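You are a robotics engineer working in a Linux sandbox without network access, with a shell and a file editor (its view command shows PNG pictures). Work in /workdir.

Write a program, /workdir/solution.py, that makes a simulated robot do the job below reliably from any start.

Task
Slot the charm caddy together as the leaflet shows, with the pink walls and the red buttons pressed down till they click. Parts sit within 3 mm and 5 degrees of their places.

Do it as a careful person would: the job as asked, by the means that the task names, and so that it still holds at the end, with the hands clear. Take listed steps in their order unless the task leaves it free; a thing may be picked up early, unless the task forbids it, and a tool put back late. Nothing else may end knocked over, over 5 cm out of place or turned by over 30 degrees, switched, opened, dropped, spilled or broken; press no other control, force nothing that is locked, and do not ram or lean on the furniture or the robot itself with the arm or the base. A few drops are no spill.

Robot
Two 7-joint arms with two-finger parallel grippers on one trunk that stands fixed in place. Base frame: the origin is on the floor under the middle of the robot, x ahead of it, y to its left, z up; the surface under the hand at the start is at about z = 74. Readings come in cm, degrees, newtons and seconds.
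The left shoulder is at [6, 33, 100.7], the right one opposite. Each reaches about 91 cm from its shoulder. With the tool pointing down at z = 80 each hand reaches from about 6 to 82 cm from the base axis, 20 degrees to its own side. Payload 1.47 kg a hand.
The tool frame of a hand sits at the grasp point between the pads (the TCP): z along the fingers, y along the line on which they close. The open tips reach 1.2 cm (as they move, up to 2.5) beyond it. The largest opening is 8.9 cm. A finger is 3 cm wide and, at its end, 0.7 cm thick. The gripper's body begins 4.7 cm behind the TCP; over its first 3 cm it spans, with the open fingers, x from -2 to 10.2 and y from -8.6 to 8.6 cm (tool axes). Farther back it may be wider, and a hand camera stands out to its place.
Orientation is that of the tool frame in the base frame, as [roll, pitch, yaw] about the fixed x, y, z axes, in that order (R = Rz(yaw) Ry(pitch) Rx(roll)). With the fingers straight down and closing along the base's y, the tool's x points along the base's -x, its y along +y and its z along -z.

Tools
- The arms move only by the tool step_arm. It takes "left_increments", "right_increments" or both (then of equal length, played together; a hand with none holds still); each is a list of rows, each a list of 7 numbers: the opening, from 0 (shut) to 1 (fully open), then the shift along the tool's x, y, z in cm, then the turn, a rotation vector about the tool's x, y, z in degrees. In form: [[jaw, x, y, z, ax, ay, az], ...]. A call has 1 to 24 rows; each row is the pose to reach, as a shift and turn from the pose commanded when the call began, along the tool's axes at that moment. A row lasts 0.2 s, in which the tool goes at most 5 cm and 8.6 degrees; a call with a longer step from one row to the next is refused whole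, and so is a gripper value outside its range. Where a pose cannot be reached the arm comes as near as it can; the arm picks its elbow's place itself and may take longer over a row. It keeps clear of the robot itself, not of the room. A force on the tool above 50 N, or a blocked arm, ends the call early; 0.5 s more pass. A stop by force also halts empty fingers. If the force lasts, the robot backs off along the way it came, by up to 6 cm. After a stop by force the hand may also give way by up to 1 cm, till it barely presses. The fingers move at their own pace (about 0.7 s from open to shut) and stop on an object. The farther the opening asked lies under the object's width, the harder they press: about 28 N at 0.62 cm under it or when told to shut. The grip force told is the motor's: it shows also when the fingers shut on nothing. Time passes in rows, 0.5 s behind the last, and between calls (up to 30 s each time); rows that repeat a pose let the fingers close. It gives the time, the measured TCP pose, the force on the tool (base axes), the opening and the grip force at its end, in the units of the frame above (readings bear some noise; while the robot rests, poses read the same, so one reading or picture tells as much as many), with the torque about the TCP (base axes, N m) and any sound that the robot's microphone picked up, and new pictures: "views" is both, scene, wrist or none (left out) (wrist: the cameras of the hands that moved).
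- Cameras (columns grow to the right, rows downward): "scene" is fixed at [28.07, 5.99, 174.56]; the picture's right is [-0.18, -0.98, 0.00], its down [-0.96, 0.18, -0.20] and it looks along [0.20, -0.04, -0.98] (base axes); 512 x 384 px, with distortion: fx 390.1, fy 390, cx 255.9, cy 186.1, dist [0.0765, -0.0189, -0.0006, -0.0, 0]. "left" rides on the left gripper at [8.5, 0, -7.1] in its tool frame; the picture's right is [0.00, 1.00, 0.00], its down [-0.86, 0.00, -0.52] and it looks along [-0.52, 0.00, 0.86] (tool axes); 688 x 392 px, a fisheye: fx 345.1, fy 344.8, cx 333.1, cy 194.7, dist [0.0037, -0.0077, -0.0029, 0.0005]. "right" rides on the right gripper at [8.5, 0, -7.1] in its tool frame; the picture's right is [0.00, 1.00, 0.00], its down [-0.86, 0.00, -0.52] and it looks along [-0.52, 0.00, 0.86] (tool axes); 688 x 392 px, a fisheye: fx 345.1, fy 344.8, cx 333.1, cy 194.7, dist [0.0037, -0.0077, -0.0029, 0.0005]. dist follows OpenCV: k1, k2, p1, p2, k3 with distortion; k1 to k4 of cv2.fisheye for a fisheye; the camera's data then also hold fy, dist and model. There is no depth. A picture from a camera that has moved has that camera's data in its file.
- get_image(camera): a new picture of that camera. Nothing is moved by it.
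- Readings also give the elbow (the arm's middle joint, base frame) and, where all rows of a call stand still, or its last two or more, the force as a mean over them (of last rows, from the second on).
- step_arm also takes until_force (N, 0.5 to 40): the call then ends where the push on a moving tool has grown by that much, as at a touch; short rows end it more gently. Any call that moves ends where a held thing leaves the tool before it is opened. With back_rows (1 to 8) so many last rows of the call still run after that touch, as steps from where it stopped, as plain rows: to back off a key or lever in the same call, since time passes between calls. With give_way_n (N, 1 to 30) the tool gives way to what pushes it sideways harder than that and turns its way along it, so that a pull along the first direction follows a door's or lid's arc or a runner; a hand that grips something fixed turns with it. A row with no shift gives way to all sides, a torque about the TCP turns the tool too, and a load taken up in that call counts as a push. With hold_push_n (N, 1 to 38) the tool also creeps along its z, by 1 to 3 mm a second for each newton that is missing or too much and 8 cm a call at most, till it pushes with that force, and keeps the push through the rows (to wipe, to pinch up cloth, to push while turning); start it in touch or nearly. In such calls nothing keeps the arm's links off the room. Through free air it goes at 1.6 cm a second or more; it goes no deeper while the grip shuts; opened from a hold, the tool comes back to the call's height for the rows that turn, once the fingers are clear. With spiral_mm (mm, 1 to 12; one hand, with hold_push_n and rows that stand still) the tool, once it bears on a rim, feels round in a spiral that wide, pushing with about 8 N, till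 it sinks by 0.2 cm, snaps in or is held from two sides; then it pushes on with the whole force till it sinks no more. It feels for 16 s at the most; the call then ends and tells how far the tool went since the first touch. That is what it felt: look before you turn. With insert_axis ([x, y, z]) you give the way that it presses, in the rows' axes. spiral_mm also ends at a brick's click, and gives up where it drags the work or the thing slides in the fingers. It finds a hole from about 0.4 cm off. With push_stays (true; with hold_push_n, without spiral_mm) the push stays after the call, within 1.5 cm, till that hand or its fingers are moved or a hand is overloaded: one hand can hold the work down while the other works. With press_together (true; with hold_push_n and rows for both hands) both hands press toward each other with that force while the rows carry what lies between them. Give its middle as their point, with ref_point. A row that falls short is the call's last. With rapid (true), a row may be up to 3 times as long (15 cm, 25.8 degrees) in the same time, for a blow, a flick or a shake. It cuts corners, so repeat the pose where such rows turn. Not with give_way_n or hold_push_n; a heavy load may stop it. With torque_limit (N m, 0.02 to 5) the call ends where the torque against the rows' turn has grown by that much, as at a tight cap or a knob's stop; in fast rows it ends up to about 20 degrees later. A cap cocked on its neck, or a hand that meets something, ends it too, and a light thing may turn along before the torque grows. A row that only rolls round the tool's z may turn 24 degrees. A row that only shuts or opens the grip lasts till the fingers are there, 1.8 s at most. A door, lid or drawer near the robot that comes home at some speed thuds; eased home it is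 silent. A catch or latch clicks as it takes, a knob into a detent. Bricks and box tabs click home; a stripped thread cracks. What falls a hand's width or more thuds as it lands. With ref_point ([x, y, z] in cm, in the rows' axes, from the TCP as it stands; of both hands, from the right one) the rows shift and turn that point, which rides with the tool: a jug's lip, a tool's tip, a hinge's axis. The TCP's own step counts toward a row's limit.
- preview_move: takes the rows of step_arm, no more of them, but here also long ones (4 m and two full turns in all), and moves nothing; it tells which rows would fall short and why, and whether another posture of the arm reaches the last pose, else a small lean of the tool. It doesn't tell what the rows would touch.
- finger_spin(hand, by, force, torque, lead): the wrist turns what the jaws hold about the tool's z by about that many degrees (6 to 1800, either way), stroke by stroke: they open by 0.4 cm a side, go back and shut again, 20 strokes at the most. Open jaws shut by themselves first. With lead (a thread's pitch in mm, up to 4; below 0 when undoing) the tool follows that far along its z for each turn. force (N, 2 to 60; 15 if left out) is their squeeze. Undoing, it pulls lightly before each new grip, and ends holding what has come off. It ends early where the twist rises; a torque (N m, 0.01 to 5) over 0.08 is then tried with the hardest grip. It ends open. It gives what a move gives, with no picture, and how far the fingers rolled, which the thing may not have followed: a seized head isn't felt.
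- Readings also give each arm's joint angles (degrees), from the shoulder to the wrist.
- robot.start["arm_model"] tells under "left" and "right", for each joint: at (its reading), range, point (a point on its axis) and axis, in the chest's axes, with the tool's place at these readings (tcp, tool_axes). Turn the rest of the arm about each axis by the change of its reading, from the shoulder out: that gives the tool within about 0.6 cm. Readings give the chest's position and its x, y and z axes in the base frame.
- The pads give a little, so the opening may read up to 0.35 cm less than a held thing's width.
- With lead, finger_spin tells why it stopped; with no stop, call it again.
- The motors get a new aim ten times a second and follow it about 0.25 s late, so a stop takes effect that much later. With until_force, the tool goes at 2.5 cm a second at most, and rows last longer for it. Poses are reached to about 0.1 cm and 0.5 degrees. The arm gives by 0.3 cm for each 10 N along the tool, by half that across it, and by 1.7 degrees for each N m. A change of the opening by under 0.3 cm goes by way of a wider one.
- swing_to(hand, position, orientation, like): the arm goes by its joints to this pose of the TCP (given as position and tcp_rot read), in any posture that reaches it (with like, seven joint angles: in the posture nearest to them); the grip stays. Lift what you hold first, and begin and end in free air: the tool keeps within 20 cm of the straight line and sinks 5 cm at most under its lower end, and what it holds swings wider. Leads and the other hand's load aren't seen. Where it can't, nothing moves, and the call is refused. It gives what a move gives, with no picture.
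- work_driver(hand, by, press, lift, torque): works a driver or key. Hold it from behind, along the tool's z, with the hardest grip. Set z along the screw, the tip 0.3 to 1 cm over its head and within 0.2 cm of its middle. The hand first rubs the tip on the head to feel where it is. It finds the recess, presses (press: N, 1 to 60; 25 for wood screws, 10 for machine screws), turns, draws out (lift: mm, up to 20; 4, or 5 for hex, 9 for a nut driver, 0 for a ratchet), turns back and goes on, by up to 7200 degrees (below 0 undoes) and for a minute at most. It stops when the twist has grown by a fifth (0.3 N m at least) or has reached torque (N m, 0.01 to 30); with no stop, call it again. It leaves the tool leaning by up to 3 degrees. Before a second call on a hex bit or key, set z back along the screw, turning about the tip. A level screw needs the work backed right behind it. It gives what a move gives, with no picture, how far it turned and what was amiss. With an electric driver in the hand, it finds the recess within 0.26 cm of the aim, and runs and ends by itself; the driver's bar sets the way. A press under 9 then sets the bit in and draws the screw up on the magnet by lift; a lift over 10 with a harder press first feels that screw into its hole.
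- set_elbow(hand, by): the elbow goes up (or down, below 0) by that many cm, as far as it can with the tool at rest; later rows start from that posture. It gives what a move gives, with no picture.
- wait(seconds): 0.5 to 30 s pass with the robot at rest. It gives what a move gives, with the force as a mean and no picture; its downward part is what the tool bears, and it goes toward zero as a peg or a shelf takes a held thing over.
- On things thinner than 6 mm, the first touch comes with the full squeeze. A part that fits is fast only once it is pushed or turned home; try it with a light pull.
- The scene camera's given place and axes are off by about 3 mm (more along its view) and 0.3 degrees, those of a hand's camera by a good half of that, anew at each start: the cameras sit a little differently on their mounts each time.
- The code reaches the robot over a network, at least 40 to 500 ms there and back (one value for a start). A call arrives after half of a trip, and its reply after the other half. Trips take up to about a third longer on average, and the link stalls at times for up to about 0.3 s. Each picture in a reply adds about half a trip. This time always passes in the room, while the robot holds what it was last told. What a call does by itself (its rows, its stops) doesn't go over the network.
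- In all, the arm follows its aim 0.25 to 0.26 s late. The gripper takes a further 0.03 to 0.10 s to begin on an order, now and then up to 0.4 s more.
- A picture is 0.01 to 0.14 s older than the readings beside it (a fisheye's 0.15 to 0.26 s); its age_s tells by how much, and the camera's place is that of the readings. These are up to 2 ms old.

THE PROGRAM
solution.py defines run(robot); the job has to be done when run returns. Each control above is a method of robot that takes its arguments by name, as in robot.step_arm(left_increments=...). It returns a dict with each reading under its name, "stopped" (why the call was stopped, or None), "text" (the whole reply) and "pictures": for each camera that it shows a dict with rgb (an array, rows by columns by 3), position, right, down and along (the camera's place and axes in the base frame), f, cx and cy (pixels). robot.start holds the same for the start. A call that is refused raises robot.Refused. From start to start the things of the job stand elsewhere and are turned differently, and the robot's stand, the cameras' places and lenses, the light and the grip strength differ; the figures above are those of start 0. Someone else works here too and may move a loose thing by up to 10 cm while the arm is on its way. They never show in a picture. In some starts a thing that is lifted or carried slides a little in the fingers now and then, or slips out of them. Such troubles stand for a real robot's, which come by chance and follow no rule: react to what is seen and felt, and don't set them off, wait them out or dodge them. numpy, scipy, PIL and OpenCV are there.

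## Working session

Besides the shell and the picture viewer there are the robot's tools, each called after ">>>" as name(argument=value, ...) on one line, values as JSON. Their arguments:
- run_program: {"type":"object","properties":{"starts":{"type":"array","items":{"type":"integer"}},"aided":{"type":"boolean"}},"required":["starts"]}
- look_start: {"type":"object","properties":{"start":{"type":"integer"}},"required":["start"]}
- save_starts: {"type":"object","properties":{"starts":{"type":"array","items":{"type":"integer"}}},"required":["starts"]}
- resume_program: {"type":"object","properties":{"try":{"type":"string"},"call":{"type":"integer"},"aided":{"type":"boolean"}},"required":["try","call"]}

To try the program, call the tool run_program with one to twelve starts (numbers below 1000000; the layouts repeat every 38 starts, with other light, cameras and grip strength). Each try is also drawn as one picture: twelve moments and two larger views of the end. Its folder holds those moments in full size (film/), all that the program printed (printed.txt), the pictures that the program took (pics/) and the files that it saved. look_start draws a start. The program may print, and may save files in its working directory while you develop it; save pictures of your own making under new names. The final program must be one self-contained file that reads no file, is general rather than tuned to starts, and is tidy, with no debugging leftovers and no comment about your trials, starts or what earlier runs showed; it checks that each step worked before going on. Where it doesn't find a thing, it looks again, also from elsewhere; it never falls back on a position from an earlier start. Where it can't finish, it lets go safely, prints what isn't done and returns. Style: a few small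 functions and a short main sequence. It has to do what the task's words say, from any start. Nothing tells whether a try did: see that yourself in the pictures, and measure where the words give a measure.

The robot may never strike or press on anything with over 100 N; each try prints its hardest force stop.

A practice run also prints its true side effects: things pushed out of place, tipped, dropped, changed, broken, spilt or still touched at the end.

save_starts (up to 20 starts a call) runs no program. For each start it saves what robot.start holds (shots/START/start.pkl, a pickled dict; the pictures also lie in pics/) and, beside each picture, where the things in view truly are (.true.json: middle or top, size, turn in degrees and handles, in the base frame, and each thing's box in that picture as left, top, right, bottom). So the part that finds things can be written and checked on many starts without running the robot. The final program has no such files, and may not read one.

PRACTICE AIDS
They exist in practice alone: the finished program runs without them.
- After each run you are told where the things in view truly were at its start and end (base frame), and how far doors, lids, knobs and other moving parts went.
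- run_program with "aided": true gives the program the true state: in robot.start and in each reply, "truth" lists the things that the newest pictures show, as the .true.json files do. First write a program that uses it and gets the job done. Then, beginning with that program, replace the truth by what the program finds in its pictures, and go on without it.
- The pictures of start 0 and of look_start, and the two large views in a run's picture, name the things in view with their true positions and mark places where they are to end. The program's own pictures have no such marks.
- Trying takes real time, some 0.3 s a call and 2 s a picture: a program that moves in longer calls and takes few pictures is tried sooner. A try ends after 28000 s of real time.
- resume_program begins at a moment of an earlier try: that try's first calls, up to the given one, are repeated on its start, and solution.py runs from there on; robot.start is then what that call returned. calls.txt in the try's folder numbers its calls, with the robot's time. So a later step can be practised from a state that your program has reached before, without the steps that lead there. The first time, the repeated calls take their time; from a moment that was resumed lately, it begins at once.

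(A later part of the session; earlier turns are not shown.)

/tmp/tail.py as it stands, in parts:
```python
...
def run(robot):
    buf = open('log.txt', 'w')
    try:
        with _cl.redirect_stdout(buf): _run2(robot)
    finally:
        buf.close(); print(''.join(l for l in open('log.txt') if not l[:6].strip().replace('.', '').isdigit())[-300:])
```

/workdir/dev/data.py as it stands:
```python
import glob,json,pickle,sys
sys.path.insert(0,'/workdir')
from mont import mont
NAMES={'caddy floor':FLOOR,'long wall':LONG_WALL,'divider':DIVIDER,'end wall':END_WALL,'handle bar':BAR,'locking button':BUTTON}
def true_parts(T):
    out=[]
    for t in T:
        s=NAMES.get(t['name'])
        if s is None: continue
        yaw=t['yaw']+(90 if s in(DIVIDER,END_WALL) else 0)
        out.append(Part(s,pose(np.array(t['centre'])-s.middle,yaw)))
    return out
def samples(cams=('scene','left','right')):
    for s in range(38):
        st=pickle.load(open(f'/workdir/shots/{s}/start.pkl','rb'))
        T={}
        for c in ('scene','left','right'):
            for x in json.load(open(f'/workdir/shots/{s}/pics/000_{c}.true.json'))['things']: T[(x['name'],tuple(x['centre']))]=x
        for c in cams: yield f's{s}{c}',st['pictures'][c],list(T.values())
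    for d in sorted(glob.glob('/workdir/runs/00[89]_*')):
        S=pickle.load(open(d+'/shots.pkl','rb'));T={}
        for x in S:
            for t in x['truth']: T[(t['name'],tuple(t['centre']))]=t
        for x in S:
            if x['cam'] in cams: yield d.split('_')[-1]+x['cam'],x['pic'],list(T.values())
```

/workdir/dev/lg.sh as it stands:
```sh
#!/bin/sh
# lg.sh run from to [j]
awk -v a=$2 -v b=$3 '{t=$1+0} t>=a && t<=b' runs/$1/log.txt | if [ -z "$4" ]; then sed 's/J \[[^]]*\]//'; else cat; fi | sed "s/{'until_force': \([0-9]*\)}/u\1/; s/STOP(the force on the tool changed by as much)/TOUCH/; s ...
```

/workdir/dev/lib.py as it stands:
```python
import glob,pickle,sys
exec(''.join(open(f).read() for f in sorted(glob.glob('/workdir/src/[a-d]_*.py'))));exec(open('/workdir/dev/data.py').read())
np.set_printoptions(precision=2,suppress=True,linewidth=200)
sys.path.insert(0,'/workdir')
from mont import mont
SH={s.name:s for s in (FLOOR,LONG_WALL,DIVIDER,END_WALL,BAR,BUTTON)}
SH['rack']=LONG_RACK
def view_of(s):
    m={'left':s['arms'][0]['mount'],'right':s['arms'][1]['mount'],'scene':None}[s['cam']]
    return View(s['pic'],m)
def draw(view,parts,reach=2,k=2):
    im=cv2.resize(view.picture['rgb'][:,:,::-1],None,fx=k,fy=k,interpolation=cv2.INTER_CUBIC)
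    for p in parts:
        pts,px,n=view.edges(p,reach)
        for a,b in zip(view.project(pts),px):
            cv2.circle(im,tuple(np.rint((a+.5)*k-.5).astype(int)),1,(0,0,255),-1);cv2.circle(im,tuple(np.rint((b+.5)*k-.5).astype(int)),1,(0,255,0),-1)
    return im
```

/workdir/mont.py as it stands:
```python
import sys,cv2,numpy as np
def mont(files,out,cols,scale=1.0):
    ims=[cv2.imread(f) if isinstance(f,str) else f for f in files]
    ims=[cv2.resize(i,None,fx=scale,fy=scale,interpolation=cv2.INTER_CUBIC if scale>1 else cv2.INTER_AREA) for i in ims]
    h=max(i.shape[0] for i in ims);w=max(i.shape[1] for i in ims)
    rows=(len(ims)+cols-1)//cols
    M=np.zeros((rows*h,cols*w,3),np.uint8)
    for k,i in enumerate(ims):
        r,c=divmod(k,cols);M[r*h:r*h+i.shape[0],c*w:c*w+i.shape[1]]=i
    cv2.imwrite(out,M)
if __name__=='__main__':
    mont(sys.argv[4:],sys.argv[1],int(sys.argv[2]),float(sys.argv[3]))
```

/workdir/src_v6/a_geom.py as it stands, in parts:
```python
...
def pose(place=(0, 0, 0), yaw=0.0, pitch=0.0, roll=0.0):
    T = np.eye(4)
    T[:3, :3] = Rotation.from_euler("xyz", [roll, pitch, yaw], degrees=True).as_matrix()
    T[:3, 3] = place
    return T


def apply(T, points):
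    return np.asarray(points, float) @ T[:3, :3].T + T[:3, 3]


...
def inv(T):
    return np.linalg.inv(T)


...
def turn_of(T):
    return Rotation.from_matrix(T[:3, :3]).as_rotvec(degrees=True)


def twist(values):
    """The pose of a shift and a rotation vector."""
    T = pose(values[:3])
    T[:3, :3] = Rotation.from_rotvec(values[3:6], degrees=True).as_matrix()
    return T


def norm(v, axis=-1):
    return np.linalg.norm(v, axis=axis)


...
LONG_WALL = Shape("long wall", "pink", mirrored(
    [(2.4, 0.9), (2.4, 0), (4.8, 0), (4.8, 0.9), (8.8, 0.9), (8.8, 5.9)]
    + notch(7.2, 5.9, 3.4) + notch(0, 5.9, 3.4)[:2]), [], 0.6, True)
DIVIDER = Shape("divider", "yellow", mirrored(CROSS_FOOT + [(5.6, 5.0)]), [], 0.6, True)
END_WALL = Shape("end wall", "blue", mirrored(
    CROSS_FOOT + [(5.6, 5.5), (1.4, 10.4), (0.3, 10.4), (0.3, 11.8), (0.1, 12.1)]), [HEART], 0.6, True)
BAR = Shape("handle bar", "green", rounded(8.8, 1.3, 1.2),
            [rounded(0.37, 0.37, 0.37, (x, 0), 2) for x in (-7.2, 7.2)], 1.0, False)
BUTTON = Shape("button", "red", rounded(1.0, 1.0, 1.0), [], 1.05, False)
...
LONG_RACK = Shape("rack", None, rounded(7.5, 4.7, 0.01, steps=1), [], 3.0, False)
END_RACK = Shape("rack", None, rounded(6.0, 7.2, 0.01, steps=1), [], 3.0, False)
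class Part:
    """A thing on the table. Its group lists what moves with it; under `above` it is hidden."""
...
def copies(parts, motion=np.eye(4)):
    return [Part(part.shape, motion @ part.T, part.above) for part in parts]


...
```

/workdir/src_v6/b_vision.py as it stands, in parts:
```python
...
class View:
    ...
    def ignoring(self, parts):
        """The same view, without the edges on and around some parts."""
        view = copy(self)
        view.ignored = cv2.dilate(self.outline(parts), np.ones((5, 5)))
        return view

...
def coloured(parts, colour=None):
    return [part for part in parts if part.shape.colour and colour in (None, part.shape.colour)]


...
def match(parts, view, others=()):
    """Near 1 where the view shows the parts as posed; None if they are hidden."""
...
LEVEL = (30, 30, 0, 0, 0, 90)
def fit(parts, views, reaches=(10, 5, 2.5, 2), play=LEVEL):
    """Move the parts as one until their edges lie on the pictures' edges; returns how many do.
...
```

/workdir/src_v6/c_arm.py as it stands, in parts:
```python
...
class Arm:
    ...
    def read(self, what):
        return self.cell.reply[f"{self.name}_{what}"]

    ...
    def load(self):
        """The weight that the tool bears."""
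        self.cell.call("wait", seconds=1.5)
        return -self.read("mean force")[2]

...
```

View /workdir/v/a.png

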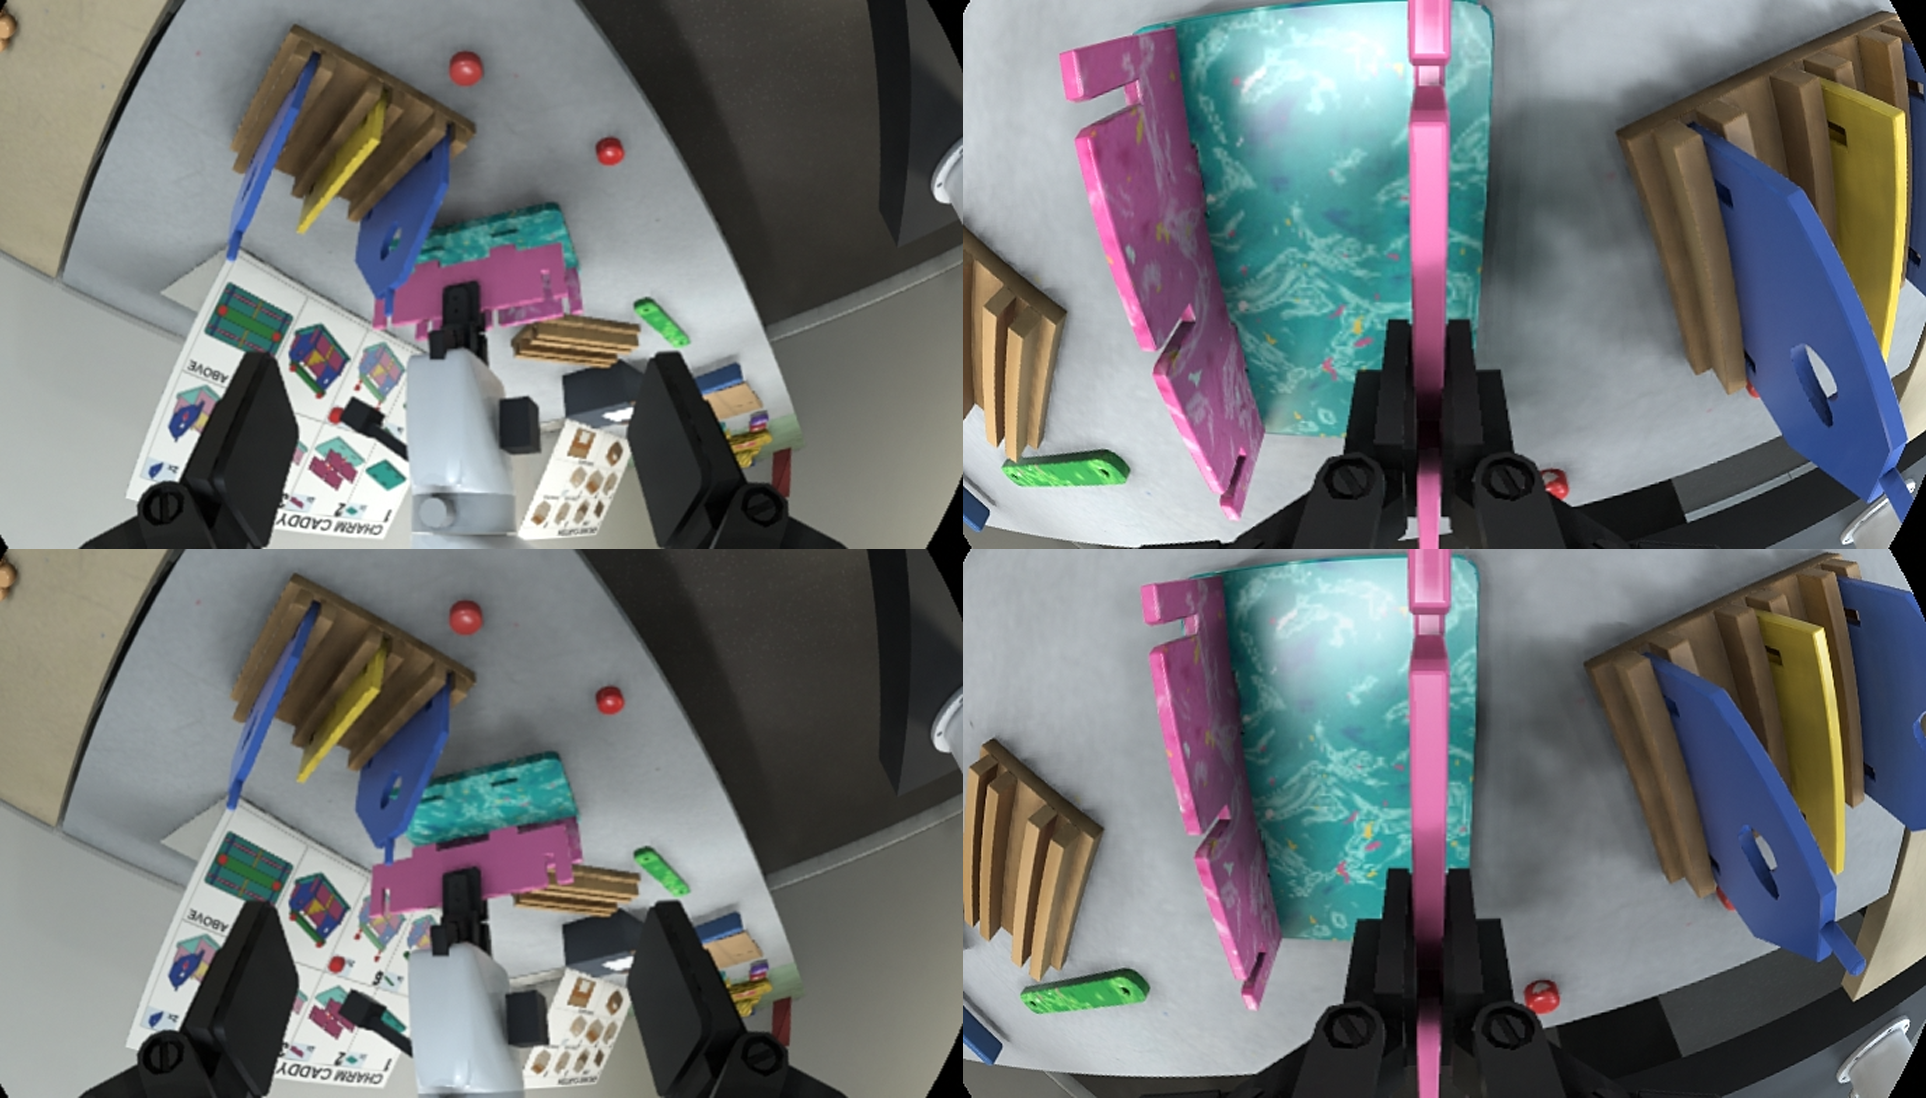

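```bash
cd /workdir && nproc && time python3 dev/t_hover.py runs/020_start* runs/017_start* | head -60; cat dev/debug.py
```

```text
2
471
mean [0.11 0.35 0.08 0.29 0.08 0.3  0.08 0.29 0.08 0.29]
p95 [0.24 0.77 0.16 0.66 0.16 0.66 0.16 0.66 0.16 0.66]
max [0.57 5.91 0.28 0.94 0.28 0.92 0.27 0.91 0.27 0.92]


# ---- development wrappers
import pickle, time, sys
np.set_printoptions(precision=2, suppress=True, linewidth=200)
SHOTS = []; HEARD = ['']
CELL = []
DEPTH = [0]
NAMES = {'caddy floor': FLOOR, 'long wall': LONG_WALL, 'divider': DIVIDER, 'end wall': END_WALL, 'handle bar': BAR, 'locking button': BUTTON}
TRUTH = [None]
def P(*a): print('%6.1f' % CELL[0].reply['clock'] + '  ' * DEPTH[0], *a, flush=True)
def desc(T): return '%s y%.1f' % (T[:3, 3], yaw_of(T))
def terr(part):
    T = [t for t in (TRUTH[0] or []) if NAMES.get(t['name']) is part.shape]
    if not T: return ''
    c = apply(part.T, part.shape.middle)
    t = min(T, key=lambda t: norm(t['centre'] - c))
    d = part.T[:3, :3].T @ (c - t['centre'])
    dy = (yaw_of(part.T) - t['yaw'] - (90 if part.shape in (DIVIDER, END_WALL) else 0) + 90) % 180 - 90
    return 'ERR[%s %s %.1f tilt%s]' % (part.shape.name, d, 0 if part.shape is BUTTON else dy, t['tilt'])
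def _wrap(name, after=None):
    f = globals()[name]
    def g(*a, **k):
        P('>', name, *[x.name if isinstance(x, (Arm, Shape)) else x.shape.name if isinstance(x, Part) else '' for x in a]); DEPTH[0] += 1
        try: r = f(*a, **k)
        finally: DEPTH[0] -= 1
        if after: P('<', name, after(r, *a))
        return r
    globals()[name] = g
def _post(name, after):
    f = globals()[name]
    def g(*a, **k):
        r = f(*a, **k); m = after(r, *a)
        if m is not None: P(name, m)
        return r
    globals()[name] = g
_init = Cell.__init__
def _i(self, robot): CELL.append(self); _init(self, robot)
Cell.__init__ = _i
def _pic(self, camera):
    self.call('get_image', camera=camera); r = self.reply; p = r['pictures'][camera]
    TRUTH[0] = r.get('truth')
    SHOTS.append(dict(tag='', cam=camera, pic=p, truth=r.get('truth'), clock=self.reply['clock'],
        parts=[(q.shape.name, q.T.copy(), q.above) for q in self.parts], placed=[self.parts.index(q) for q in self.floor.group],
        arms=[dict(T=a.T, mount=a.mount, held=a.held and self.parts.index(a.held), grip=a.grip, gap=a.read('finger_gap')) for a in self.arms], racks=[q.T for q in self.parts if not q.shape.colour]))
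    P('pic', len(SHOTS) - 1, camera, herr(self))
    return p
def herr(c): return ''.join(' held ' + terr(p) for p in c.carried())
Cell.picture = _pic
def tr(c):
    TRUTH[0] = c.reply.get('truth'); return herr(c)
_play = Arm.play
def _p(self, poses, **o):
    try: _play(self, poses, **o)
    except Dropped: P('DROPPED', self.T[:3, 3], self.cell.reply['stopped'], self.cell.reply.get('heard')); raise
    r = self.cell.reply; miss = inv(poses[-1]) @ self.T
    e, ea = norm(miss[:3, 3]), norm(turn_of(miss))
    flag = ('STOP(%s)' % r['stopped'][:90].split(': ', 1)[-1][:40] if r['stopped'] else 'SHORT' if e > 0.5 or ea > 1.5 else '')
    P('.', self.name[0], len(poses), self.T[:3, 3], 'y%.0f' % yaw_of(self.T), 'e%.2f/%.1f' % (e, ea), 'F', self.read('force'), 'g%.2f' % self.read('finger_gap'), 'J', np.round(self.read('joint angles')).astype(int), o or '', flag, HEARD[0], tr(self.cell))
    return r['stopped']
Arm.play = _p
_wrap('survey', lambda r, c, g: [(p.shape.name, desc(p.T), terr(p)) for p in c.parts])
_wrap('calibrate', lambda r, c, a: (a.mount[:3, 3], turn_of(a.mount), terr(c.floor)))
for n in ('slide', 'refind', 'install', 'bring_rack', 'return_rack', 'bring_floor'): _wrap(n)
_wrap('take_aim', lambda r, c, a, p, *x: str(r) + terr(p))
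_post('click_home', lambda r, c: '%s clicks %d' % (r, c.clicks))
_wrap('press', lambda r, *a: r[1])
_wrap('confirm', lambda r, *a: r)
_post('travel', lambda r, *a: None if r else 'STUCK')
_post('match', lambda r, p, *a: str(r) if sys._getframe(2).f_code.co_name == 'confirm' else None)
_post('grip', lambda r, *a: str(r))
_wrap('set_down'); _wrap('set_right'); _wrap('make_room', lambda r, *a: r); _wrap('hand_over', lambda r, *a: r)
_wrap('locate', lambda r, c, p, *a: '%s up %s above %s %s' % (p.middle, p.T[:3, 2], p.above, terr(p)))
_post('find_fallen', lambda r, p, *a: '%s %s tilt %.0f %s' % (r, p.middle, np.degrees(np.arccos(p.T[2, 2])), terr(p)))
_post('hollowness', lambda r, *a: str(r))
_post('free_place', lambda r, c, a, *x: desc(r) + ' tool ' + desc(r @ inv(a.grip)) + ' room %.1f' % room(pose(r[:3, 3], yaw_of(r))[None], a.held.shape, c.obstacles())[0])
_post('meeting', lambda r, c, g: 'giver %s taker %s lean %.0f' % (desc(r[0] @ inv(g.grip)), desc(r[0] @ r[1].T), lean_of(r[1].T)))
_post('lower', lambda r, *a: '%.2f' % r)
_post('lookout', lambda r, c, a, p, *x: desc(r) + ' facing %.2f apart %.0f' % (abs(unit(r[:2, 2]) @ p[:2, 1]), norm(a.footprint(r)[:, None] - c.other(a).footprint(c.other(a).T)).min()))
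_mg = measure_grip
def measure_grip(cell, arm, *v):
    g = arm.grip; _mg(cell, arm, *v); d = inv(g) @ arm.grip
    P('measure_grip', 'SLID %s %s' % (d[:3, 3], turn_of(d)) if norm(d - np.eye(4), None) > 1e-6 else 'same', herr(cell), terr(cell.floor))
_call = Cell.call
def _c(self, control, **a):
    self.reply = {**self.reply, 'heard': None}
    try: _call(self, control, **a)
    finally: HEARD[0] = self.reply.get('heard') or ''
    if HEARD[0] and control != 'step_arm': P('. heard', control, HEARD[0])
    if control in ('set_elbow', 'swing_to'): P(control, a['hand'], self.reply[a['hand'] + '_joint angles'], self.reply['stopped'])
    if control == 'wait': P(control, self.reply.get('left_mean force'), self.reply.get('right_mean force'))
    if control == 'get_image' and not SHOTS: P(sorted(self.robot.get_image(camera='scene')))
Cell.call = _c
_wrap('insert', lambda r, *a: r)
_post('choose', lambda r, c, p, *a: 'none' if r.arm is None else '%s %s cost %.1f lean %.0f open %.1f at %s in part %s goal %s' % (p.shape.name, r.arm.name, r.cost, lean_of(p.T @ r.grasp.T), r.grasp.opening, desc(p.T @ r.grasp.T), r.grasp.T[:3, 3], desc(r.goal @ r.grasp.T)))
_post('floor_goal', lambda r, c: desc(c.floor.T) + ' -> ' + desc(r) + ' cost %s' % floor_cost(c, np.array([c.floor.T, r])))
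_post('fit_mount', lambda r, *a: 'agree %.2f' % r[1])
_post('sighting', lambda r, c, a, g, *x: ('match %.2f ' % match(g, r, c.standing(g) + c.carried()) if r else 'NONE ') + desc(g[0].T) + ' ' + ' '.join(terr(p) for p in g[:2]))
_run = run
def run(robot):
    t = time.process_time()
    try: _run(robot)
    finally:
        pickle.dump(SHOTS, open('shots.pkl', 'wb')); print('cpu %.0f s, pictures %d' % (time.process_time() - t, len(SHOTS)))
real	3m56.318s
user	7m24.971s
sys	0m17.786s
```

```bash
cd /workdir && cat > dev/t_grip.py <<'X'
exec(open('/workdir/dev/lib.py').read())
import re
from multiprocessing import Pool
NM={LONG_WALL:'long wall',DIVIDER:'divider',END_WALL:'end wall',BAR:'handle bar'}
exec(open('/workdir/dev/variants.py').read())
def one(run):
    S=pickle.load(open(run+'/shots.pkl','rb'));out=[]
    for i,s in enumerate(S[:-1]):
        h=[a for a in s['arms'] if a['held'] is not None]
        n=S[i+1]
        if not h or s['cam']=='scene' or s['arms'][s['cam']=='right']['held'] is not None or n['clock']-s['clock']>2 or n['cam']==s['cam']: continue
        TT=(s['truth']or[])+(n['truth']or[])
        t=[t for t in TT if t['name']=='caddy floor']
        if not t: continue
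        t=t[0];h=h[0]
        racks=list(n['racks'])
        ps=[Part(SH[n_],T,a) for n_,T,a in n['parts']]
        [p for p in ps if p.shape is LONG_RACK][1].shape=END_RACK
        shape=ps[h['held']].shape
        if shape is BUTTON: continue
        exp=h['T']@h['grip'];c=apply(exp,shape.middle)
        th=min([t for t in TT if t['name']==NM[shape]],key=lambda t:norm(t['centre']-c))
        side,own=view_of(s),view_of(n)
        g=[ps[j] for j in n['placed']]
        fit(g,[side,own],(4,2))
        others=[p for j,p in enumerate(ps) if j!=h['held']]
        fe=g[0].middle-t['centre'];fe[2]=0
        row=[]
        for var in VARS:
            T=var(g,others,shape,exp,copy(side),copy(own))
            d=T[:3,:3].T@(apply(T,shape.middle)-th['centre']-fe)
            row.append([d[0],d[2],np.degrees(np.arccos(min(1,T[2,2])))-th['tilt']])
        out.append((run[5:],i,shape.name,row))
    return out
if __name__=='__main__':
    R=sum(Pool(2).map(one,sys.argv[1:],1),[]);pickle.dump(R,open('/tmp/R.pkl','wb'))
    for nm in NM.values():
        E=np.abs(np.array([r[3] for r in R if r[2]==nm]))
        print(nm,len(E));print(' mean',E.mean(0).ravel());print(' p90 ',np.percentile(E,90,0).ravel());print(' max ',E.max(0).ravel())
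X
cat > dev/variants.py <<'X'
def make(correct, occl, thr=(0.25,1), pitch=5):
    def f(g,others,shape,expected,side,own):
        front=[p for p in others if p not in g and p.shape.colour]
        if correct:
            seen=copies(g)
            fit(seen,[side.ignoring(front+[Part(shape,expected)]) if occl else side],(4,2),correct)
            side.camera=g[0].T@inv(seen[0].T)@side.camera
        side,own=[v.ignoring(coloured(others,shape.colour)+front*(occl>1)) for v in (side,own)]
        def merit(slide): return (match([Part(shape,expected@pose(slide))],side,others) or 0)+0.04*(not any(slide))
        slides=product(range(-8,9),[0],range(-3,2) if shape.standing else [0])
        held=Part(shape,expected@pose((0,0,0) if merit((0,0,0))>0.9 else max(slides,key=merit)))
        fit([held],[side],(14,7,3),(1,0,1,0,5,0))
        if fit([held],[side,own],(6,3,2),(1,0.1,1,0,pitch,0))>50:
            slid=inv(expected)@held.T
            if norm(slid[:3,3])>thr[0] or norm(turn_of(slid))>thr[1]: return held.T
        return expected
    return f
VARS=[make(LEVEL,0),make(LEVEL,1),make(LEVEL,2),make(None,2)]
X
time python3 dev/t_grip.py runs/020_start* runs/017_start*
```

```text
long wall 147
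 mean [0.1  0.1  1.02 0.1  0.11 1.02 0.11 0.1  1.02 0.1  0.11 1.01]
 p90  [0.23 0.13 0.88 0.24 0.13 0.87 0.25 0.13 0.96 0.21 0.14 0.84]
 max  [ 1.34  7.74 94.86  1.34  7.74 94.86  1.34  7.74 94.86  1.34  7.74 94.86]
divider 60
 mean [0.05 0.04 0.29 0.05 0.04 0.29 0.05 0.04 0.52 0.07 0.05 0.52]
 p90  [0.11 0.07 0.61 0.11 0.07 0.61 0.1  0.1  1.39 0.15 0.1  1.06]
 max  [0.15 0.14 0.76 0.15 0.14 0.76 0.15 0.2  2.46 0.24 0.19 4.01]
end wall 120
 mean [0.09 0.08 0.41 0.09 0.08 0.4  0.09 0.08 0.4  0.11 0.09 0.4 ]
 p90  [0.19 0.15 0.86 0.19 0.15 0.86 0.19 0.15 0.86 0.21 0.15 0.8 ]
 max  [0.47 0.26 1.28 0.46 0.27 1.29 0.46 0.27 1.29 0.58 0.39 1.27]
handle bar 46
 mean [0.06 0.03 0.34 0.06 0.03 0.34 0.06 0.03 0.34 0.07 0.03 0.34]
 p90  [0.13 0.06 0.7  0.13 0.06 0.7  0.13 0.06 0.7  0.14 0.06 0.7 ]
 max  [0.17 0.13 0.9  0.17 0.13 0.9  0.17 0.13 0.9  0.17 0.13 0.9 ]
real	3m37.536s
user	6m49.434s
sys	0m9.812s
```

```bash
cd /workdir && python3 -c "
import pickle,numpy as np
np.set_printoptions(precision=2,suppress=True,linewidth=200)
R=pickle.load(open('/tmp/R.pkl','rb'))
for r in R:
    a=np.array(r[3])
    if r[2]=='long wall' and np.abs(a[:,0]).max()>0.19 or np.abs(a[:,0]).max()>0.28: print(r[0],r[1],r[2],a[:,0],a[:,2])
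"
```

```text
020_start26 13 long wall [ 0.3   0.3   0.3  -0.05] [0.28 0.28 0.28 0.22]
020_start26 15 long wall [ 0.25  0.25  0.25 -0.06] [0.28 0.28 0.28 0.22]
020_start26 20 long wall [0.19 0.33 0.33 0.19] [0.14 0.23 0.24 0.14]
020_start27 22 long wall [ 0.1   0.1   0.1  -0.35] [0.14 0.14 0.14 0.59]
020_start28 46 long wall [0.01 0.01 0.01 0.22] [0.5  0.5  0.5  0.99]
020_start32 21 long wall [-0.24 -0.05 -0.04  0.2 ] [-0.09  0.19  0.16  0.11]
020_start32 29 long wall [-0.22 -0.27 -0.26  0.14] [-0.24 -0.18 -0.21  0.06]
020_start32 31 long wall [0.08 0.08 0.09 0.26] [1.05 1.05 1.13 0.3 ]
020_start32 33 long wall [-0.03 -0.04 -0.04  0.21] [-0.05  0.15  0.2   0.16]
020_start32 37 long wall [-0.2  -0.18 -0.18  0.21] [ 0.05  0.03  0.01 -0.12]
020_start32 42 long wall [0.02 0.06 0.06 0.36] [0.57 0.2  0.2  0.37]
020_start34 18 long wall [-0.24 -0.25 -0.25 -0.07] [0.44 0.44 0.38 0.16]
020_start34 20 long wall [-0.23 -0.23 -0.25 -0.02] [1.7  1.73 1.71 1.44]
020_start34 22 long wall [-0.25 -0.26 -0.26 -0.03] [-0.33 -0.24 -0.24 -0.27]
020_start34 24 long wall [-0.26 -0.25 -0.27 -0.08] [1.45 1.52 1.51 1.26]
020_start34 26 long wall [-0.26 -0.27 -0.26 -0.01] [0.31 0.46 0.45 0.33]
020_start34 28 long wall [-0.28 -0.28 -0.29 -0.12] [1.48 1.49 1.48 1.38]
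020_start34 30 long wall [-0.24 -0.25 -0.25 -0.02] [0.37 0.51 0.51 0.43]
020_start34 32 long wall [-0.23 -0.24 -0.25 -0.09] [1.37 1.37 1.39 1.07]
020_start34 34 long wall [-0.24 -0.25 -0.25  0.  ] [0.38 0.59 0.57 0.51]
020_start34 36 long wall [-0.26 -0.26 -0.26 -0.13] [1.05 1.06 1.05 0.86]
020_start34 48 end wall [ 0.04  0.04  0.04 -0.39] [0.1  0.1  0.1  0.47]
020_start34 50 end wall [-0.14 -0.15 -0.15 -0.41] [0.91 0.97 0.97 0.56]
020_start34 52 end wall [-0.17 -0.17 -0.17 -0.34] [-0.9  -0.9  -0.9   0.21]
020_start34 54 end wall [-0.15 -0.15 -0.15 -0.31] [-0.9  -0.9  -0.9   0.31]
020_start36 13 long wall [-0.25 -0.25 -0.25 -0.25] [0.22 0.22 0.22 0.22]
020_start36 15 long wall [-0.22 -0.22 -0.22 -0.22] [0.31 0.31 0.31 0.31]
020_start36 19 long wall [-0.23 -0.23 -0.23 -0.23] [-0.59 -0.59 -0.59 -0.59]
020_start36 26 long wall [-0.23 -0.23 -0.23 -0.23] [0.2 0.2 0.2 0.2]
017_start12 13 long wall [-0.12 -0.18 -0.2  -0.21] [0.36 0.16 0.17 0.59]
017_start12 15 long wall [-0.08 -0.08 -0.08 -0.31] [0.36 0.36 0.36 0.2 ]
017_start12 19 long wall [-0.04 -0.04 -0.22 -0.28] [-0.65 -0.65  0.42  0.61]
017_start13 18 long wall [1.34 1.34 1.34 1.34] [-94.86 -94.86 -94.86 -94.86]
017_start13 34 long wall [-0.18 -0.21 -0.21 -0.38] [1.61 1.21 1.21 1.11]
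017_start13 50 end wall [0.47 0.46 0.46 0.58] [0.95 1.04 1.03 0.2 ]
017_start15 42 end wall [-0.3 -0.3 -0.3 -0.3] [0.1 0.1 0.1 0.1]
017_start15 55 end wall [-0.3  -0.3  -0.3  -0.16] [-0.9  -0.9  -0.9  -0.66]
017_start23 22 long wall [0.17 0.16 0.16 0.3 ] [1.71 1.77 1.77 1.6 ]
```

```bash
cd /workdir && dev/lg.sh 020_start32 112 200 | grep -v "pic \|lookout" | head -70; dev/lg.sh 020_start28 100 230 | grep -v "pic \|lookout\| \. " | head -50
```

```text
 113.5 . l 6 [56.52 0.23 81.86] y-98 e0.05/0.1 F [0.2, -0.2, -1.0] g0.63 held ERR[long wall [ 0.07 -0.07 0.03] 0.2 tilt0]
 115.5 wait [-0.2, 0.04, -0.48] [0.16, 0.09, -0.07]
 117.4 . l 6 [56.56 0.3 84.81] y-98 e0.10/0.1 F [-0.4, 0.1, -0.8] g0.63 held ERR[long wall [ 0.09 -0.02 -0.02] 0.2 tilt0]
 118.6 . l 3 [56.42 0.2 85.39] y-98 e0.08/0.3 F [0.3, -0.2, -0.8] g0.63 u4 held ERR[long wall [ 0.1 -0.06 -0.04] 0.2 tilt0]
 118.6 sighting match 0.95 [52.6 0.55 74. ] y82.1 ERR[floor [-0.32 -0.24 0. ] 0.1 tilt0]
 118.6 measure_grip SLID [ 0.02 -0.02 -0.15] [-0. -1.16 0. ] held ERR[long wall [ 0.04 0.02 -0.09] 0.2 tilt0] ERR[floor [-0.01 -0.01 0. ] 0.2 tilt0]
 122.5 . l 4 [56.35 0.25 81.88] y-98 e0.06/0.2 F [0.7, -0.2, -0.6] g0.63 u4 held ERR[long wall [ 0.05 -0.06 -0.1 ] 0.3 tilt1]
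 122.5 sighting match 0.96 [52.64 0.53 74. ] y82.0 ERR[floor [-0.33 -0.29 0. ] 0.0 tilt0]
 122.5 measure_grip SLID [-0.3 0. 0.07] [-0. 0.94 0. ] held ERR[long wall [-0.2 -0.06 -0.13] 0.3 tilt1] ERR[floor [-0.03 -0.06 0. ] 0.1 tilt0]
 125.4 . l 3 [56.38 0.03 81.03] y-98 e0.05/0.4 F [-0.2, 0.4, -0.7] g0.63 u4 held ERR[long wall [-0.25 -0.04 -0.08] -0.2 tilt0]
 128.1 . l 19 [56.44 0.02 80.34] y-98 e1.28/0.4 F [-0.4, 0.5, 0.3] g0.63 u4 TOUCH held ERR[long wall [-0.25 0.02 -0.07] -0.2 tilt0]
 128.1 lower 0.78
 129.9 . l 6 [56.34 -0.08 81.84] y-98 e0.14/0.0 F [-0.6, -0.5, -0.2] g0.63 held ERR[long wall [-0.24 -0.08 -0.07] -0.2 tilt0]
 132.0 wait [-0.05, -0.06, -0.53] [-0.04, 0.03, -0.08]
 133.8 . l 6 [56.35 -0.05 85. ] y-98 e0.04/0.0 F [0.6, 0.3, -0.4] g0.63 held ERR[long wall [-0.27 -0.07 -0.11] -0.2 tilt0]
 135.0 . l 3 [56.44 0.02 85.43] y-98 e0.06/0.3 F [-0.3, 0.7, -1.1] g0.63 u4 held ERR[long wall [-0.25 0.02 -0.08] 0.3 tilt0]
 135.0 sighting match 0.94 [52.62 0.62 74. ] y82.1 ERR[floor [-0.25 -0.25 0. ] 0.1 tilt0]
 135.0 measure_grip SLID [ 0.32 0.01 -0.04] [-0. -0.93 -0. ] held ERR[long wall [ 0.02 0.03 -0.12] 0.3 tilt0] ERR[floor [-0.04 -0.03 0. ] 0.1 tilt0]
 139.0 . l 4 [56.44 0.29 81.89] y-98 e0.09/0.7 F [0.6, -0.2, 0.0] g0.63 u4 held ERR[long wall [ 0.03 -0.03 -0.16] 0.3 tilt1]
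 139.0 sighting match 0.96 [52.64 0.51 74. ] y81.9 ERR[floor [-0.35 -0.29 0. ] -0.1 tilt0]
 139.0 measure_grip same held ERR[long wall [ 0.03 -0.03 -0.16] 0.3 tilt1] ERR[floor [-0.15 -0.04 0. ] 0.0 tilt0]
 141.8 . l 3 [56.31 -0.19 81.11] y-98 e0.05/0.3 F [-0.1, 0.4, 0.1] g0.63 u4 held ERR[long wall [ 0.01 0. -0.14] -0.2 tilt1]
 144.2 . l 19 [56.32 -0.26 80.46] y-98 e1.37/0.3 F [0.0, -0.4, 0.5] g0.63 u4 TOUCH held ERR[long wall [ 0.08 0.03 -0.09] -0.2 tilt1]
 144.2 lower 0.86
 146.1 . l 6 [56.27 -0.26 81.93] y-98 e0.06/0.6 F [0.2, 0.2, -0.7] g0.63 held ERR[long wall [ 0.06 -0.03 -0.12] -0.2 tilt1]
 148.2 wait [0.11, -0.03, -0.77] [-0.18, -0.15, 0.1]
 149.9 . l 6 [56.25 -0.21 85.04] y-98 e0.10/0.0 F [-1.1, -0.1, 0.0] g0.63 held ERR[long wall [ 0.02 -0.06 -0.11] -0.2 tilt1]
 151.2 . l 3 [56.35 -0. 85.42] y-98 e0.13/0.3 F [-1.4, 0.9, 0.1] g0.63 u4 held ERR[long wall [ 0.02 -0.05 -0.13] 0.3 tilt1]
 151.2 sighting match 0.94 [52.6 0.53 74. ] y82.2 ERR[floor [-0.34 -0.25 0. ] 0.2 tilt0]
 151.2 measure_grip same held ERR[long wall [ 0.02 -0.05 -0.13] 0.3 tilt1] ERR[floor [-0.06 -0.03 0. ] 0.1 tilt0]
 155.1 . l 4 [56.32 0.21 81.97] y-98 e0.10/0.2 F [0.3, 0.0, -0.5] g0.63 u4 held ERR[long wall [ 0. 0.02 -0.08] 0.3 tilt1]
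 155.1 sighting match 0.96 [52.66 0.62 74. ] y81.9 ERR[floor [-0.24 -0.29 0. ] -0.1 tilt0]
 155.1 measure_grip SLID [-0.26 0.01 -0. ] [ 0. 0.9 -0. ] held ERR[long wall [-0.21 0.03 -0.18] 0.3 tilt1] ERR[floor [-0.02 -0.07 0. ] 0.0 tilt0]
 157.9 . l 3 [56.44 0.28 81.06] y-98 e0.06/0.1 F [0.2, 0.6, -0.9] g0.63 u4 held ERR[long wall [-0.14 -0.04 -0.1 ] -0.1 tilt0]
 160.4 . l 19 [56.44 0.36 80.36] y-98 e1.26/0.2 F [-0.3, 1.4, 0.3] g0.63 u4 TOUCH held ERR[long wall [-0.12 -0.04 -0.09] -0.1 tilt0]
 160.4 lower 0.75
 162.2 . l 6 [56.52 0.48 81.84] y-98 e0.15/0.1 F [0.5, -0.8, -1.0] g0.63 held ERR[long wall [-0.15 0.04 -0.12] -0.1 tilt0]
 164.3 wait [-0.06, -0.09, -0.46] [0.03, -0.19, -0.02]
 166.1 . l 6 [56.53 0.37 84.92] y-98 e0.12/0.0 F [0.0, -0.6, -1.3] g0.63 held ERR[long wall [-0.14 0.05 -0.14] -0.1 tilt0]
 167.4 . l 3 [56.36 0.07 85.54] y-98 e0.05/0.1 F [-0.5, -0.4, 0.2] g0.63 u4 held ERR[long wall [-0.13 -0.02 -0.12] -0.1 tilt0]
 167.4 sighting match 0.95 [52.59 0.53 74. ] y81.9 ERR[floor [-0.34 -0.24 0. ] -0.1 tilt0]
 167.4 measure_grip SLID [ 0.3 -0.04 0. ] [-0. -1.11 -0. ] held ERR[long wall [ 0.11 -0.06 -0.12] -0.1 tilt0] ERR[floor [-0.03 -0.01 0. ] 0.1 tilt0]
 171.3 . l 4 [56.28 0.15 81.95] y-98 e0.15/0.4 F [-0.2, 0.2, 0.5] g0.63 u4 held ERR[long wall [ 0.1 -0.04 -0.21] -0.1 tilt1]
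 171.3 sighting match 0.96 [52.66 0.64 74. ] y82.0 ERR[floor [-0.22 -0.29 0. ] -0.0 tilt0]
 171.3 measure_grip SLID [-0.18 0.02 0.08] [ 0. 1.31 -0. ] held ERR[long wall [-0.01 -0.02 -0.12] -0.1 tilt1] ERR[floor [-0.03 -0.06 0. ] -0.1 tilt0]
 174.1 . l 3 [56.75 0.2 81.08] y-98 e0.11/0.5 F [-0.3, -0.2, -0.1] g0.63 u4 held ERR[long wall [-0.02 -0.06 0.01] 0.4 tilt0]
 176.6 . l 20 [56.81 0.23 80.41] y-98 e1.39/0.2 F [0.5, 0.1, -0.2] g0.63 u4 TOUCH held ERR[long wall [-0.06 -0. -0.06] -0.1 tilt0]
 176.6 lower 0.89
 178.4 . l 6 [56.8 0.19 81.87] y-98 e0.06/0.1 F [0.3, -0.7, -0.7] g0.63 held ERR[long wall [-0.02 -0. -0. ] -0.2 tilt0]
 180.6 wait [-0.13, 0.18, -0.38] [-0.04, -0.15, -0.09]
 182.3 . l 6 [56.8 0.25 84.83] y-98 e0.07/0.0 F [-0.9, -0.1, -0.7] g0.63 held ERR[long wall [ 0.02 0. -0.04] -0.2 tilt0]
 183.6 . l 3 [56.39 0.13 85.45] y-98 e0.07/0.3 F [0.7, -0.3, -0.7] g0.63 u4 held ERR[long wall [-0.06 -0.02 -0.02] -0.2 tilt0]
 183.6 sighting match 0.95 [52.62 0.6 74. ] y82.1 ERR[floor [-0.27 -0.26 0. ] 0.1 tilt0]
 183.6 measure_grip SLID [ 0.09 0.02 -0.13] [ 0. -1.36 0. ] held ERR[long wall [-0.04 0. -0.16] -0.2 tilt0] ERR[floor [-0.03 -0.03 0. ] 0.2 tilt0]
 187.6 . l 4 [56.33 0.15 82.11] y-98 e0.16/0.4 F [-0.2, -0.8, -0.4] g0.63 u4 held ERR[long wall [ 0. 0.06 -0.2 ] 0.3 tilt1]
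 187.6 sighting match 0.96 [52.64 0.53 74. ] y82.0 ERR[floor [-0.33 -0.29 0. ] -0.0 tilt0]
 187.6 measure_grip SLID [-0.24 -0.04 0.06] [-0. 1.45 -0. ] held ERR[long wall [-0.16 0.02 -0.14] 0.3 tilt1] ERR[floor [-0.04 -0.04 0. ] 0.1 tilt0]
 190.4 . l 3 [56.24 0.14 81.02] y-98 e0.14/0.4 F [-0.6, 0.9, -0.9] g0.63 u4 held ERR[long wall [-0.22 0.02 -0.13] 0.3 tilt0]
 193.1 . l 19 [56.17 0.05 80.29] y-98 e1.19/0.4 F [0.3, -1.2, -1.1] g0.63 u4 TOUCH held ERR[long wall [-0.21 -0.07 -0.16] 0.3 tilt0]
 193.1 lower 0.69
 195.7 . l 11 [56.14 0.06 79.51] y-98 e0.22/0.1 F [0.4, -0.3, -3.1] g0.63 u7 TOUCH snap held ERR[long wall [-0.23 0. -0.14] 0.3 tilt0]
 195.7 < insert 0.0
 196.9 . l 2 [56.14 0. 79.6 ] y-98 e0.11/0.0 F [0.1, -0.2, -1.1] g2.38 
 198.9 . l 7 [56.21 0.02 85.61] y-98 e0.07/0.0 F [0.6, 0.2, 0.2] g2.38 
 198.9 > confirm left long wall 
 198.9 sighting match 0.94 [52.47 0.46 74. ] y82.0 ERR[floor [-0.1 -0.29 0. ] -0.0 tilt0] ERR[long wall [ 0.16 0.25 -0.05] -0.0 tilt0]
 198.9 match 0.9048819222218781
 198.9 < confirm True
 198.9 click_home True clicks 1
 198.9 > install long wall
 102.2 fit_mount agree 0.97
 102.2 < calibrate (array([ 0.19, -0.1 , 0.02]), array([-0.07, -0.34, 0.16]), 'ERR[floor [-0.1 -0.02 0. ] 0.2 tilt0]')
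 102.2 > install long wall
 102.2 choose long wall left cost 0.1 lean 0 open 2.6 at [58.49 38.72 80.6 ] y95.7 in part [0. 0. 5.4] goal [59.63 13.27 79.5 ] y104.2
 102.2 > take_aim left long wall 
 106.3 sighting match 0.93 [58.18 38.61 75.2 ] y-84.9 ERR[long wall [-0.02 -0.11 0.05] -0.9 tilt0] ERR[long wall [ 0.04 -0.14 0.05] -0.9 tilt0]
 109.6 sighting match 0.91 [58.23 38.63 75.2 ] y-84.6 ERR[long wall [-0.03 -0.07 0.05] -0.6 tilt0]
 111.2 < take_aim TrueERR[long wall [-0.02 -0.08 0.05] -0.6 tilt0]
 118.5 grip True
 118.5 > insert left 
 131.0 sighting match 0.97 [55.9 12.28 74. ] y-75.6 ERR[floor [-0.05 0.11 0. ] 0.4 tilt0]
 131.0 measure_grip SLID [-0.04 -0.13 0.08] [-0. 1.06 0. ] held ERR[long wall [-0.06 -0.15 0.1 ] 0.2 tilt1] ERR[floor [-0.06 -0.02 0. ] 0.3 tilt0]
 134.1 sighting match 0.97 [55.9 12.3 74. ] y-75.7 ERR[floor [-0.08 0.12 0. ] 0.3 tilt0]
 134.1 measure_grip same held ERR[long wall [ 0.05 -0.14 0.02] 0.2 tilt1] ERR[floor [-0.09 0.03 0. ] 0.3 tilt0]
 138.6 lower 1.03
 142.5 wait [-0.04, 0.2, -0.64] [0.01, 0.07, -0.1]
 145.6 sighting match 0.97 [55.88 12.31 74. ] y-75.8 ERR[floor [-0.09 0.1 0. ] 0.2 tilt0]
 145.6 measure_grip same held ERR[long wall [ 0.03 -0.17 0.12] 0.2 tilt1] ERR[floor [-0.06 -0. 0. ] 0.2 tilt0]
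 148.9 sighting match 0.97 [55.91 12.29 74. ] y-75.8 ERR[floor [-0.06 0.12 0. ] 0.2 tilt0]
 148.9 measure_grip same held ERR[long wall [ 0.03 -0.17 0.04] -0.3 tilt1] ERR[floor [-0.08 0.06 0. ] 0.3 tilt0]
 153.3 lower 0.99
 157.2 wait [-0.14, -0.02, -0.57] [-0.02, 0.12, -0.1]
 160.2 sighting match 0.97 [55.88 12.32 74. ] y-75.8 ERR[floor [-0.09 0.1 0. ] 0.2 tilt0]
 160.2 measure_grip same held ERR[long wall [ 0.04 -0.11 0.04] -0.4 tilt0] ERR[floor [-0.08 -0.01 0. ] 0.2 tilt0]
 163.4 sighting match 0.97 [55.89 12.3 74. ] y-75.7 ERR[floor [-0.07 0.11 0. ] 0.3 tilt0]
 163.4 measure_grip same held ERR[long wall [ 0.04 -0.16 0.02] 0.1 tilt0] ERR[floor [-0.1 0.01 0. ] 0.3 tilt0]
 167.9 lower 0.99
 171.8 wait [0.06, -0.07, -0.46] [0.07, -0.01, -0.1]
 174.8 sighting match 0.97 [55.89 12.3 74. ] y-75.8 ERR[floor [-0.07 0.11 0. ] 0.2 tilt0]
 174.8 measure_grip same held ERR[long wall [ 0.02 -0.09 0.09] -0.4 tilt0] ERR[floor [-0.08 0.01 0. ] 0.2 tilt0]
 178.1 sighting match 0.97 [55.89 12.32 74. ] y-75.7 ERR[floor [-0.09 0.12 0. ] 0.3 tilt0]
 178.1 measure_grip same held ERR[long wall [ 0.01 -0.09 0.1 ] 0.1 tilt0] ERR[floor [-0.08 0.02 0. ] 0.3 tilt0]
 182.2 lower 1.00
 186.1 wait [-0.17, 0.05, -0.68] [0.03, 0.04, 0.14]
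 189.2 sighting match 0.97 [55.89 12.29 74. ] y-75.8 ERR[floor [-0.07 0.11 0. ] 0.2 tilt0]
 189.2 measure_grip same held ERR[long wall [-0. -0.13 0.06] 0.2 tilt0] ERR[floor [-0.07 0.01 0. ] 0.2 tilt0]
 192.4 sighting match 0.97 [55.9 12.31 74. ] y-75.8 ERR[floor [-0.08 0.13 0. ] 0.2 tilt0]
 192.4 measure_grip same held ERR[long wall [-0.03 -0.13 0.03] 0.2 tilt0] ERR[floor [-0.09 0.03 0. ] 0.3 tilt0]
 197.0 lower 0.97
 201.0 wait [0.1, 0.19, -0.59] [0.0, 0.03, 0.15]
 204.1 sighting match 0.97 [55.87 12.31 74. ] y-75.8 ERR[floor [-0.09 0.1 0. ] 0.2 tilt0]
 204.1 measure_grip same held ERR[long wall [ 0.06 -0.1 0.08] -0.5 tilt0] ERR[floor [-0.09 -0.01 0. ] 0.2 tilt0]
 207.2 sighting match 0.97 [55.9 12.29 74. ] y-75.8 ERR[floor [-0.06 0.11 0. ] 0.2 tilt0]
 207.2 measure_grip same held ERR[long wall [-0.05 -0.16 0.03] -0.0 tilt0] ERR[floor [-0.07 0.02 0. ] 0.3 tilt0]
 211.4 lower 0.98
 215.3 wait [0.11, 0.08, -0.51] [-0.17, -0.14, -0.15]
 218.4 sighting match 0.97 [55.88 12.29 74. ] y-75.7 ERR[floor [-0.07 0.1 0. ] 0.3 tilt0]
 218.4 measure_grip same held ERR[long wall [-0.04 -0.14 0.08] 0.4 tilt0] ERR[floor [-0.07 0.01 0. ] 0.2 tilt0]
 221.7 sighting match 0.97 [55.89 12.31 74. ] y-75.8 ERR[floor [-0.08 0.11 0. ] 0.2 tilt0]
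 221.7 measure_grip same held ERR[long wall [ 0.01 -0.14 0.05] 0.1 tilt0] ERR[floor [-0.09 0.04 0. ] 0.3 tilt0]
```

```bash
cd /workdir && cat > dev/variants.py <<'X'
def make(share, occl, keep_y, thr=(0.25,1)):
    def f(g,others,shape,expected,side,own):
        front=[p for p in others if p not in g and p.shape.colour]
        seen=copies(g)
        fit(seen,[side.ignoring(front+[Part(shape,expected)]) if occl else side],(4,2))
        d=inv(seen[0].T)@g[0].T
        side.camera=seen[0].T@twist(share*np.append(d[:3,3],turn_of(d)))@inv(seen[0].T)@side.camera
        side,own=[v.ignoring(coloured(others,shape.colour)) for v in (side,own)]
        def merit(slide): return (match([Part(shape,expected@pose(slide))],side,others) or 0)+0.04*(not any(slide))
        slides=product(range(-8,9),[0],range(-3,2) if shape.standing else [0])
        held=Part(shape,expected@pose((0,0,0) if merit((0,0,0))>0.9 else max(slides,key=merit)))
        fit([held],[side],(14,7,3),(1,0,1,0,5,0))
        if fit([held],[side,own],(6,3,2),(1,0.1 if keep_y else 0,1,0,5,0))>50:
            slid=inv(expected)@held.T
            if keep_y==1: slid[1,3]=0
            if norm(slid[:3,3])>thr[0] or norm(turn_of(slid))>thr[1]: return expected@slid
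        return expected
    return f
VARS=[make(1,0,2,(0,0)),make(.5,0,1,(0,0)),make(.5,1,1,(0,0)),make(.5,0,0,(0,0)),make(.5,0,1)]
X
sed -i 's/row.append(\[d\[0\],d\[2\],/row.append([d[0],d[1],d[2],/; s/exp=h\[.T.\]@h\[.grip.\];/gr=h["grip"].copy();gr[1,3]=0;exp=h["T"]@gr;/' dev/t_grip.py
sed -i "s/E=np.abs(np.array(\[r\[3\] for r in R if r\[2\]==nm\]))/E=np.abs(np.array([r[3] for r in R if r[2]==nm and abs(r[3][0][3])<30]))/" dev/t_grip.py
time python3 dev/t_grip.py runs/020_start* runs/017_start*
```

```text
long wall 146
 mean [0.09 0.06 0.08 0.51 0.09 0.05 0.08 0.48 0.09 0.05 0.08 0.47 0.08 0.05 0.07 0.44 0.09 0.05 0.05 0.37]
 p90  [0.2  0.13 0.14 1.01 0.17 0.09 0.15 0.89 0.18 0.09 0.15 0.88 0.16 0.09 0.15 0.81 0.18 0.09 0.12 0.83]
 max  [0.33 0.19 0.29 1.76 0.27 0.17 0.25 1.63 0.29 0.17 0.24 1.66 0.36 0.17 0.23 1.48 0.25 0.17 0.21 1.63]
divider 60
 mean [0.04 0.04 0.07 0.36 0.05 0.06 0.06 0.36 0.05 0.06 0.06 0.36 0.09 0.06 0.07 0.38 0.06 0.06 0.03 0.3 ]
 p90  [0.08 0.08 0.12 0.64 0.11 0.13 0.12 0.64 0.11 0.13 0.13 0.64 0.22 0.13 0.12 0.65 0.11 0.13 0.07 0.61]
 max  [0.13 0.11 0.23 0.91 0.16 0.17 0.18 0.82 0.17 0.17 0.18 0.82 0.3  0.17 0.2  0.77 0.18 0.17 0.14 0.8 ]
end wall 120
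 mean [0.06 0.05 0.09 0.47 0.07 0.07 0.09 0.46 0.07 0.07 0.09 0.46 0.07 0.07 0.08 0.47 0.1  0.07 0.08 0.4 ]
 p90  [0.12 0.11 0.19 0.83 0.14 0.14 0.19 0.76 0.13 0.14 0.19 0.79 0.12 0.14 0.17 0.8  0.21 0.14 0.14 0.81]
 max  [0.47 0.2  0.26 1.28 0.47 0.25 0.36 1.75 0.47 0.25 0.36 1.77 0.49 0.25 0.25 1.49 0.58 0.25 0.36 1.75]
handle bar 46
 mean [0.06 0.06 0.06 0.35 0.06 0.04 0.06 0.34 0.06 0.04 0.06 0.34 0.06 0.04 0.06 0.36 0.06 0.04 0.03 0.34]
 p90  [0.12 0.1  0.12 0.62 0.12 0.08 0.13 0.65 0.12 0.08 0.13 0.65 0.12 0.08 0.13 0.67 0.13 0.08 0.06 0.7 ]
 max  [0.15 0.16 0.16 0.78 0.15 0.16 0.19 0.77 0.15 0.16 0.19 0.77 0.15 0.16 0.21 0.76 0.17 0.16 0.13 0.9 ]
real	4m0.918s
user	7m35.671s
sys	0m6.956s
```

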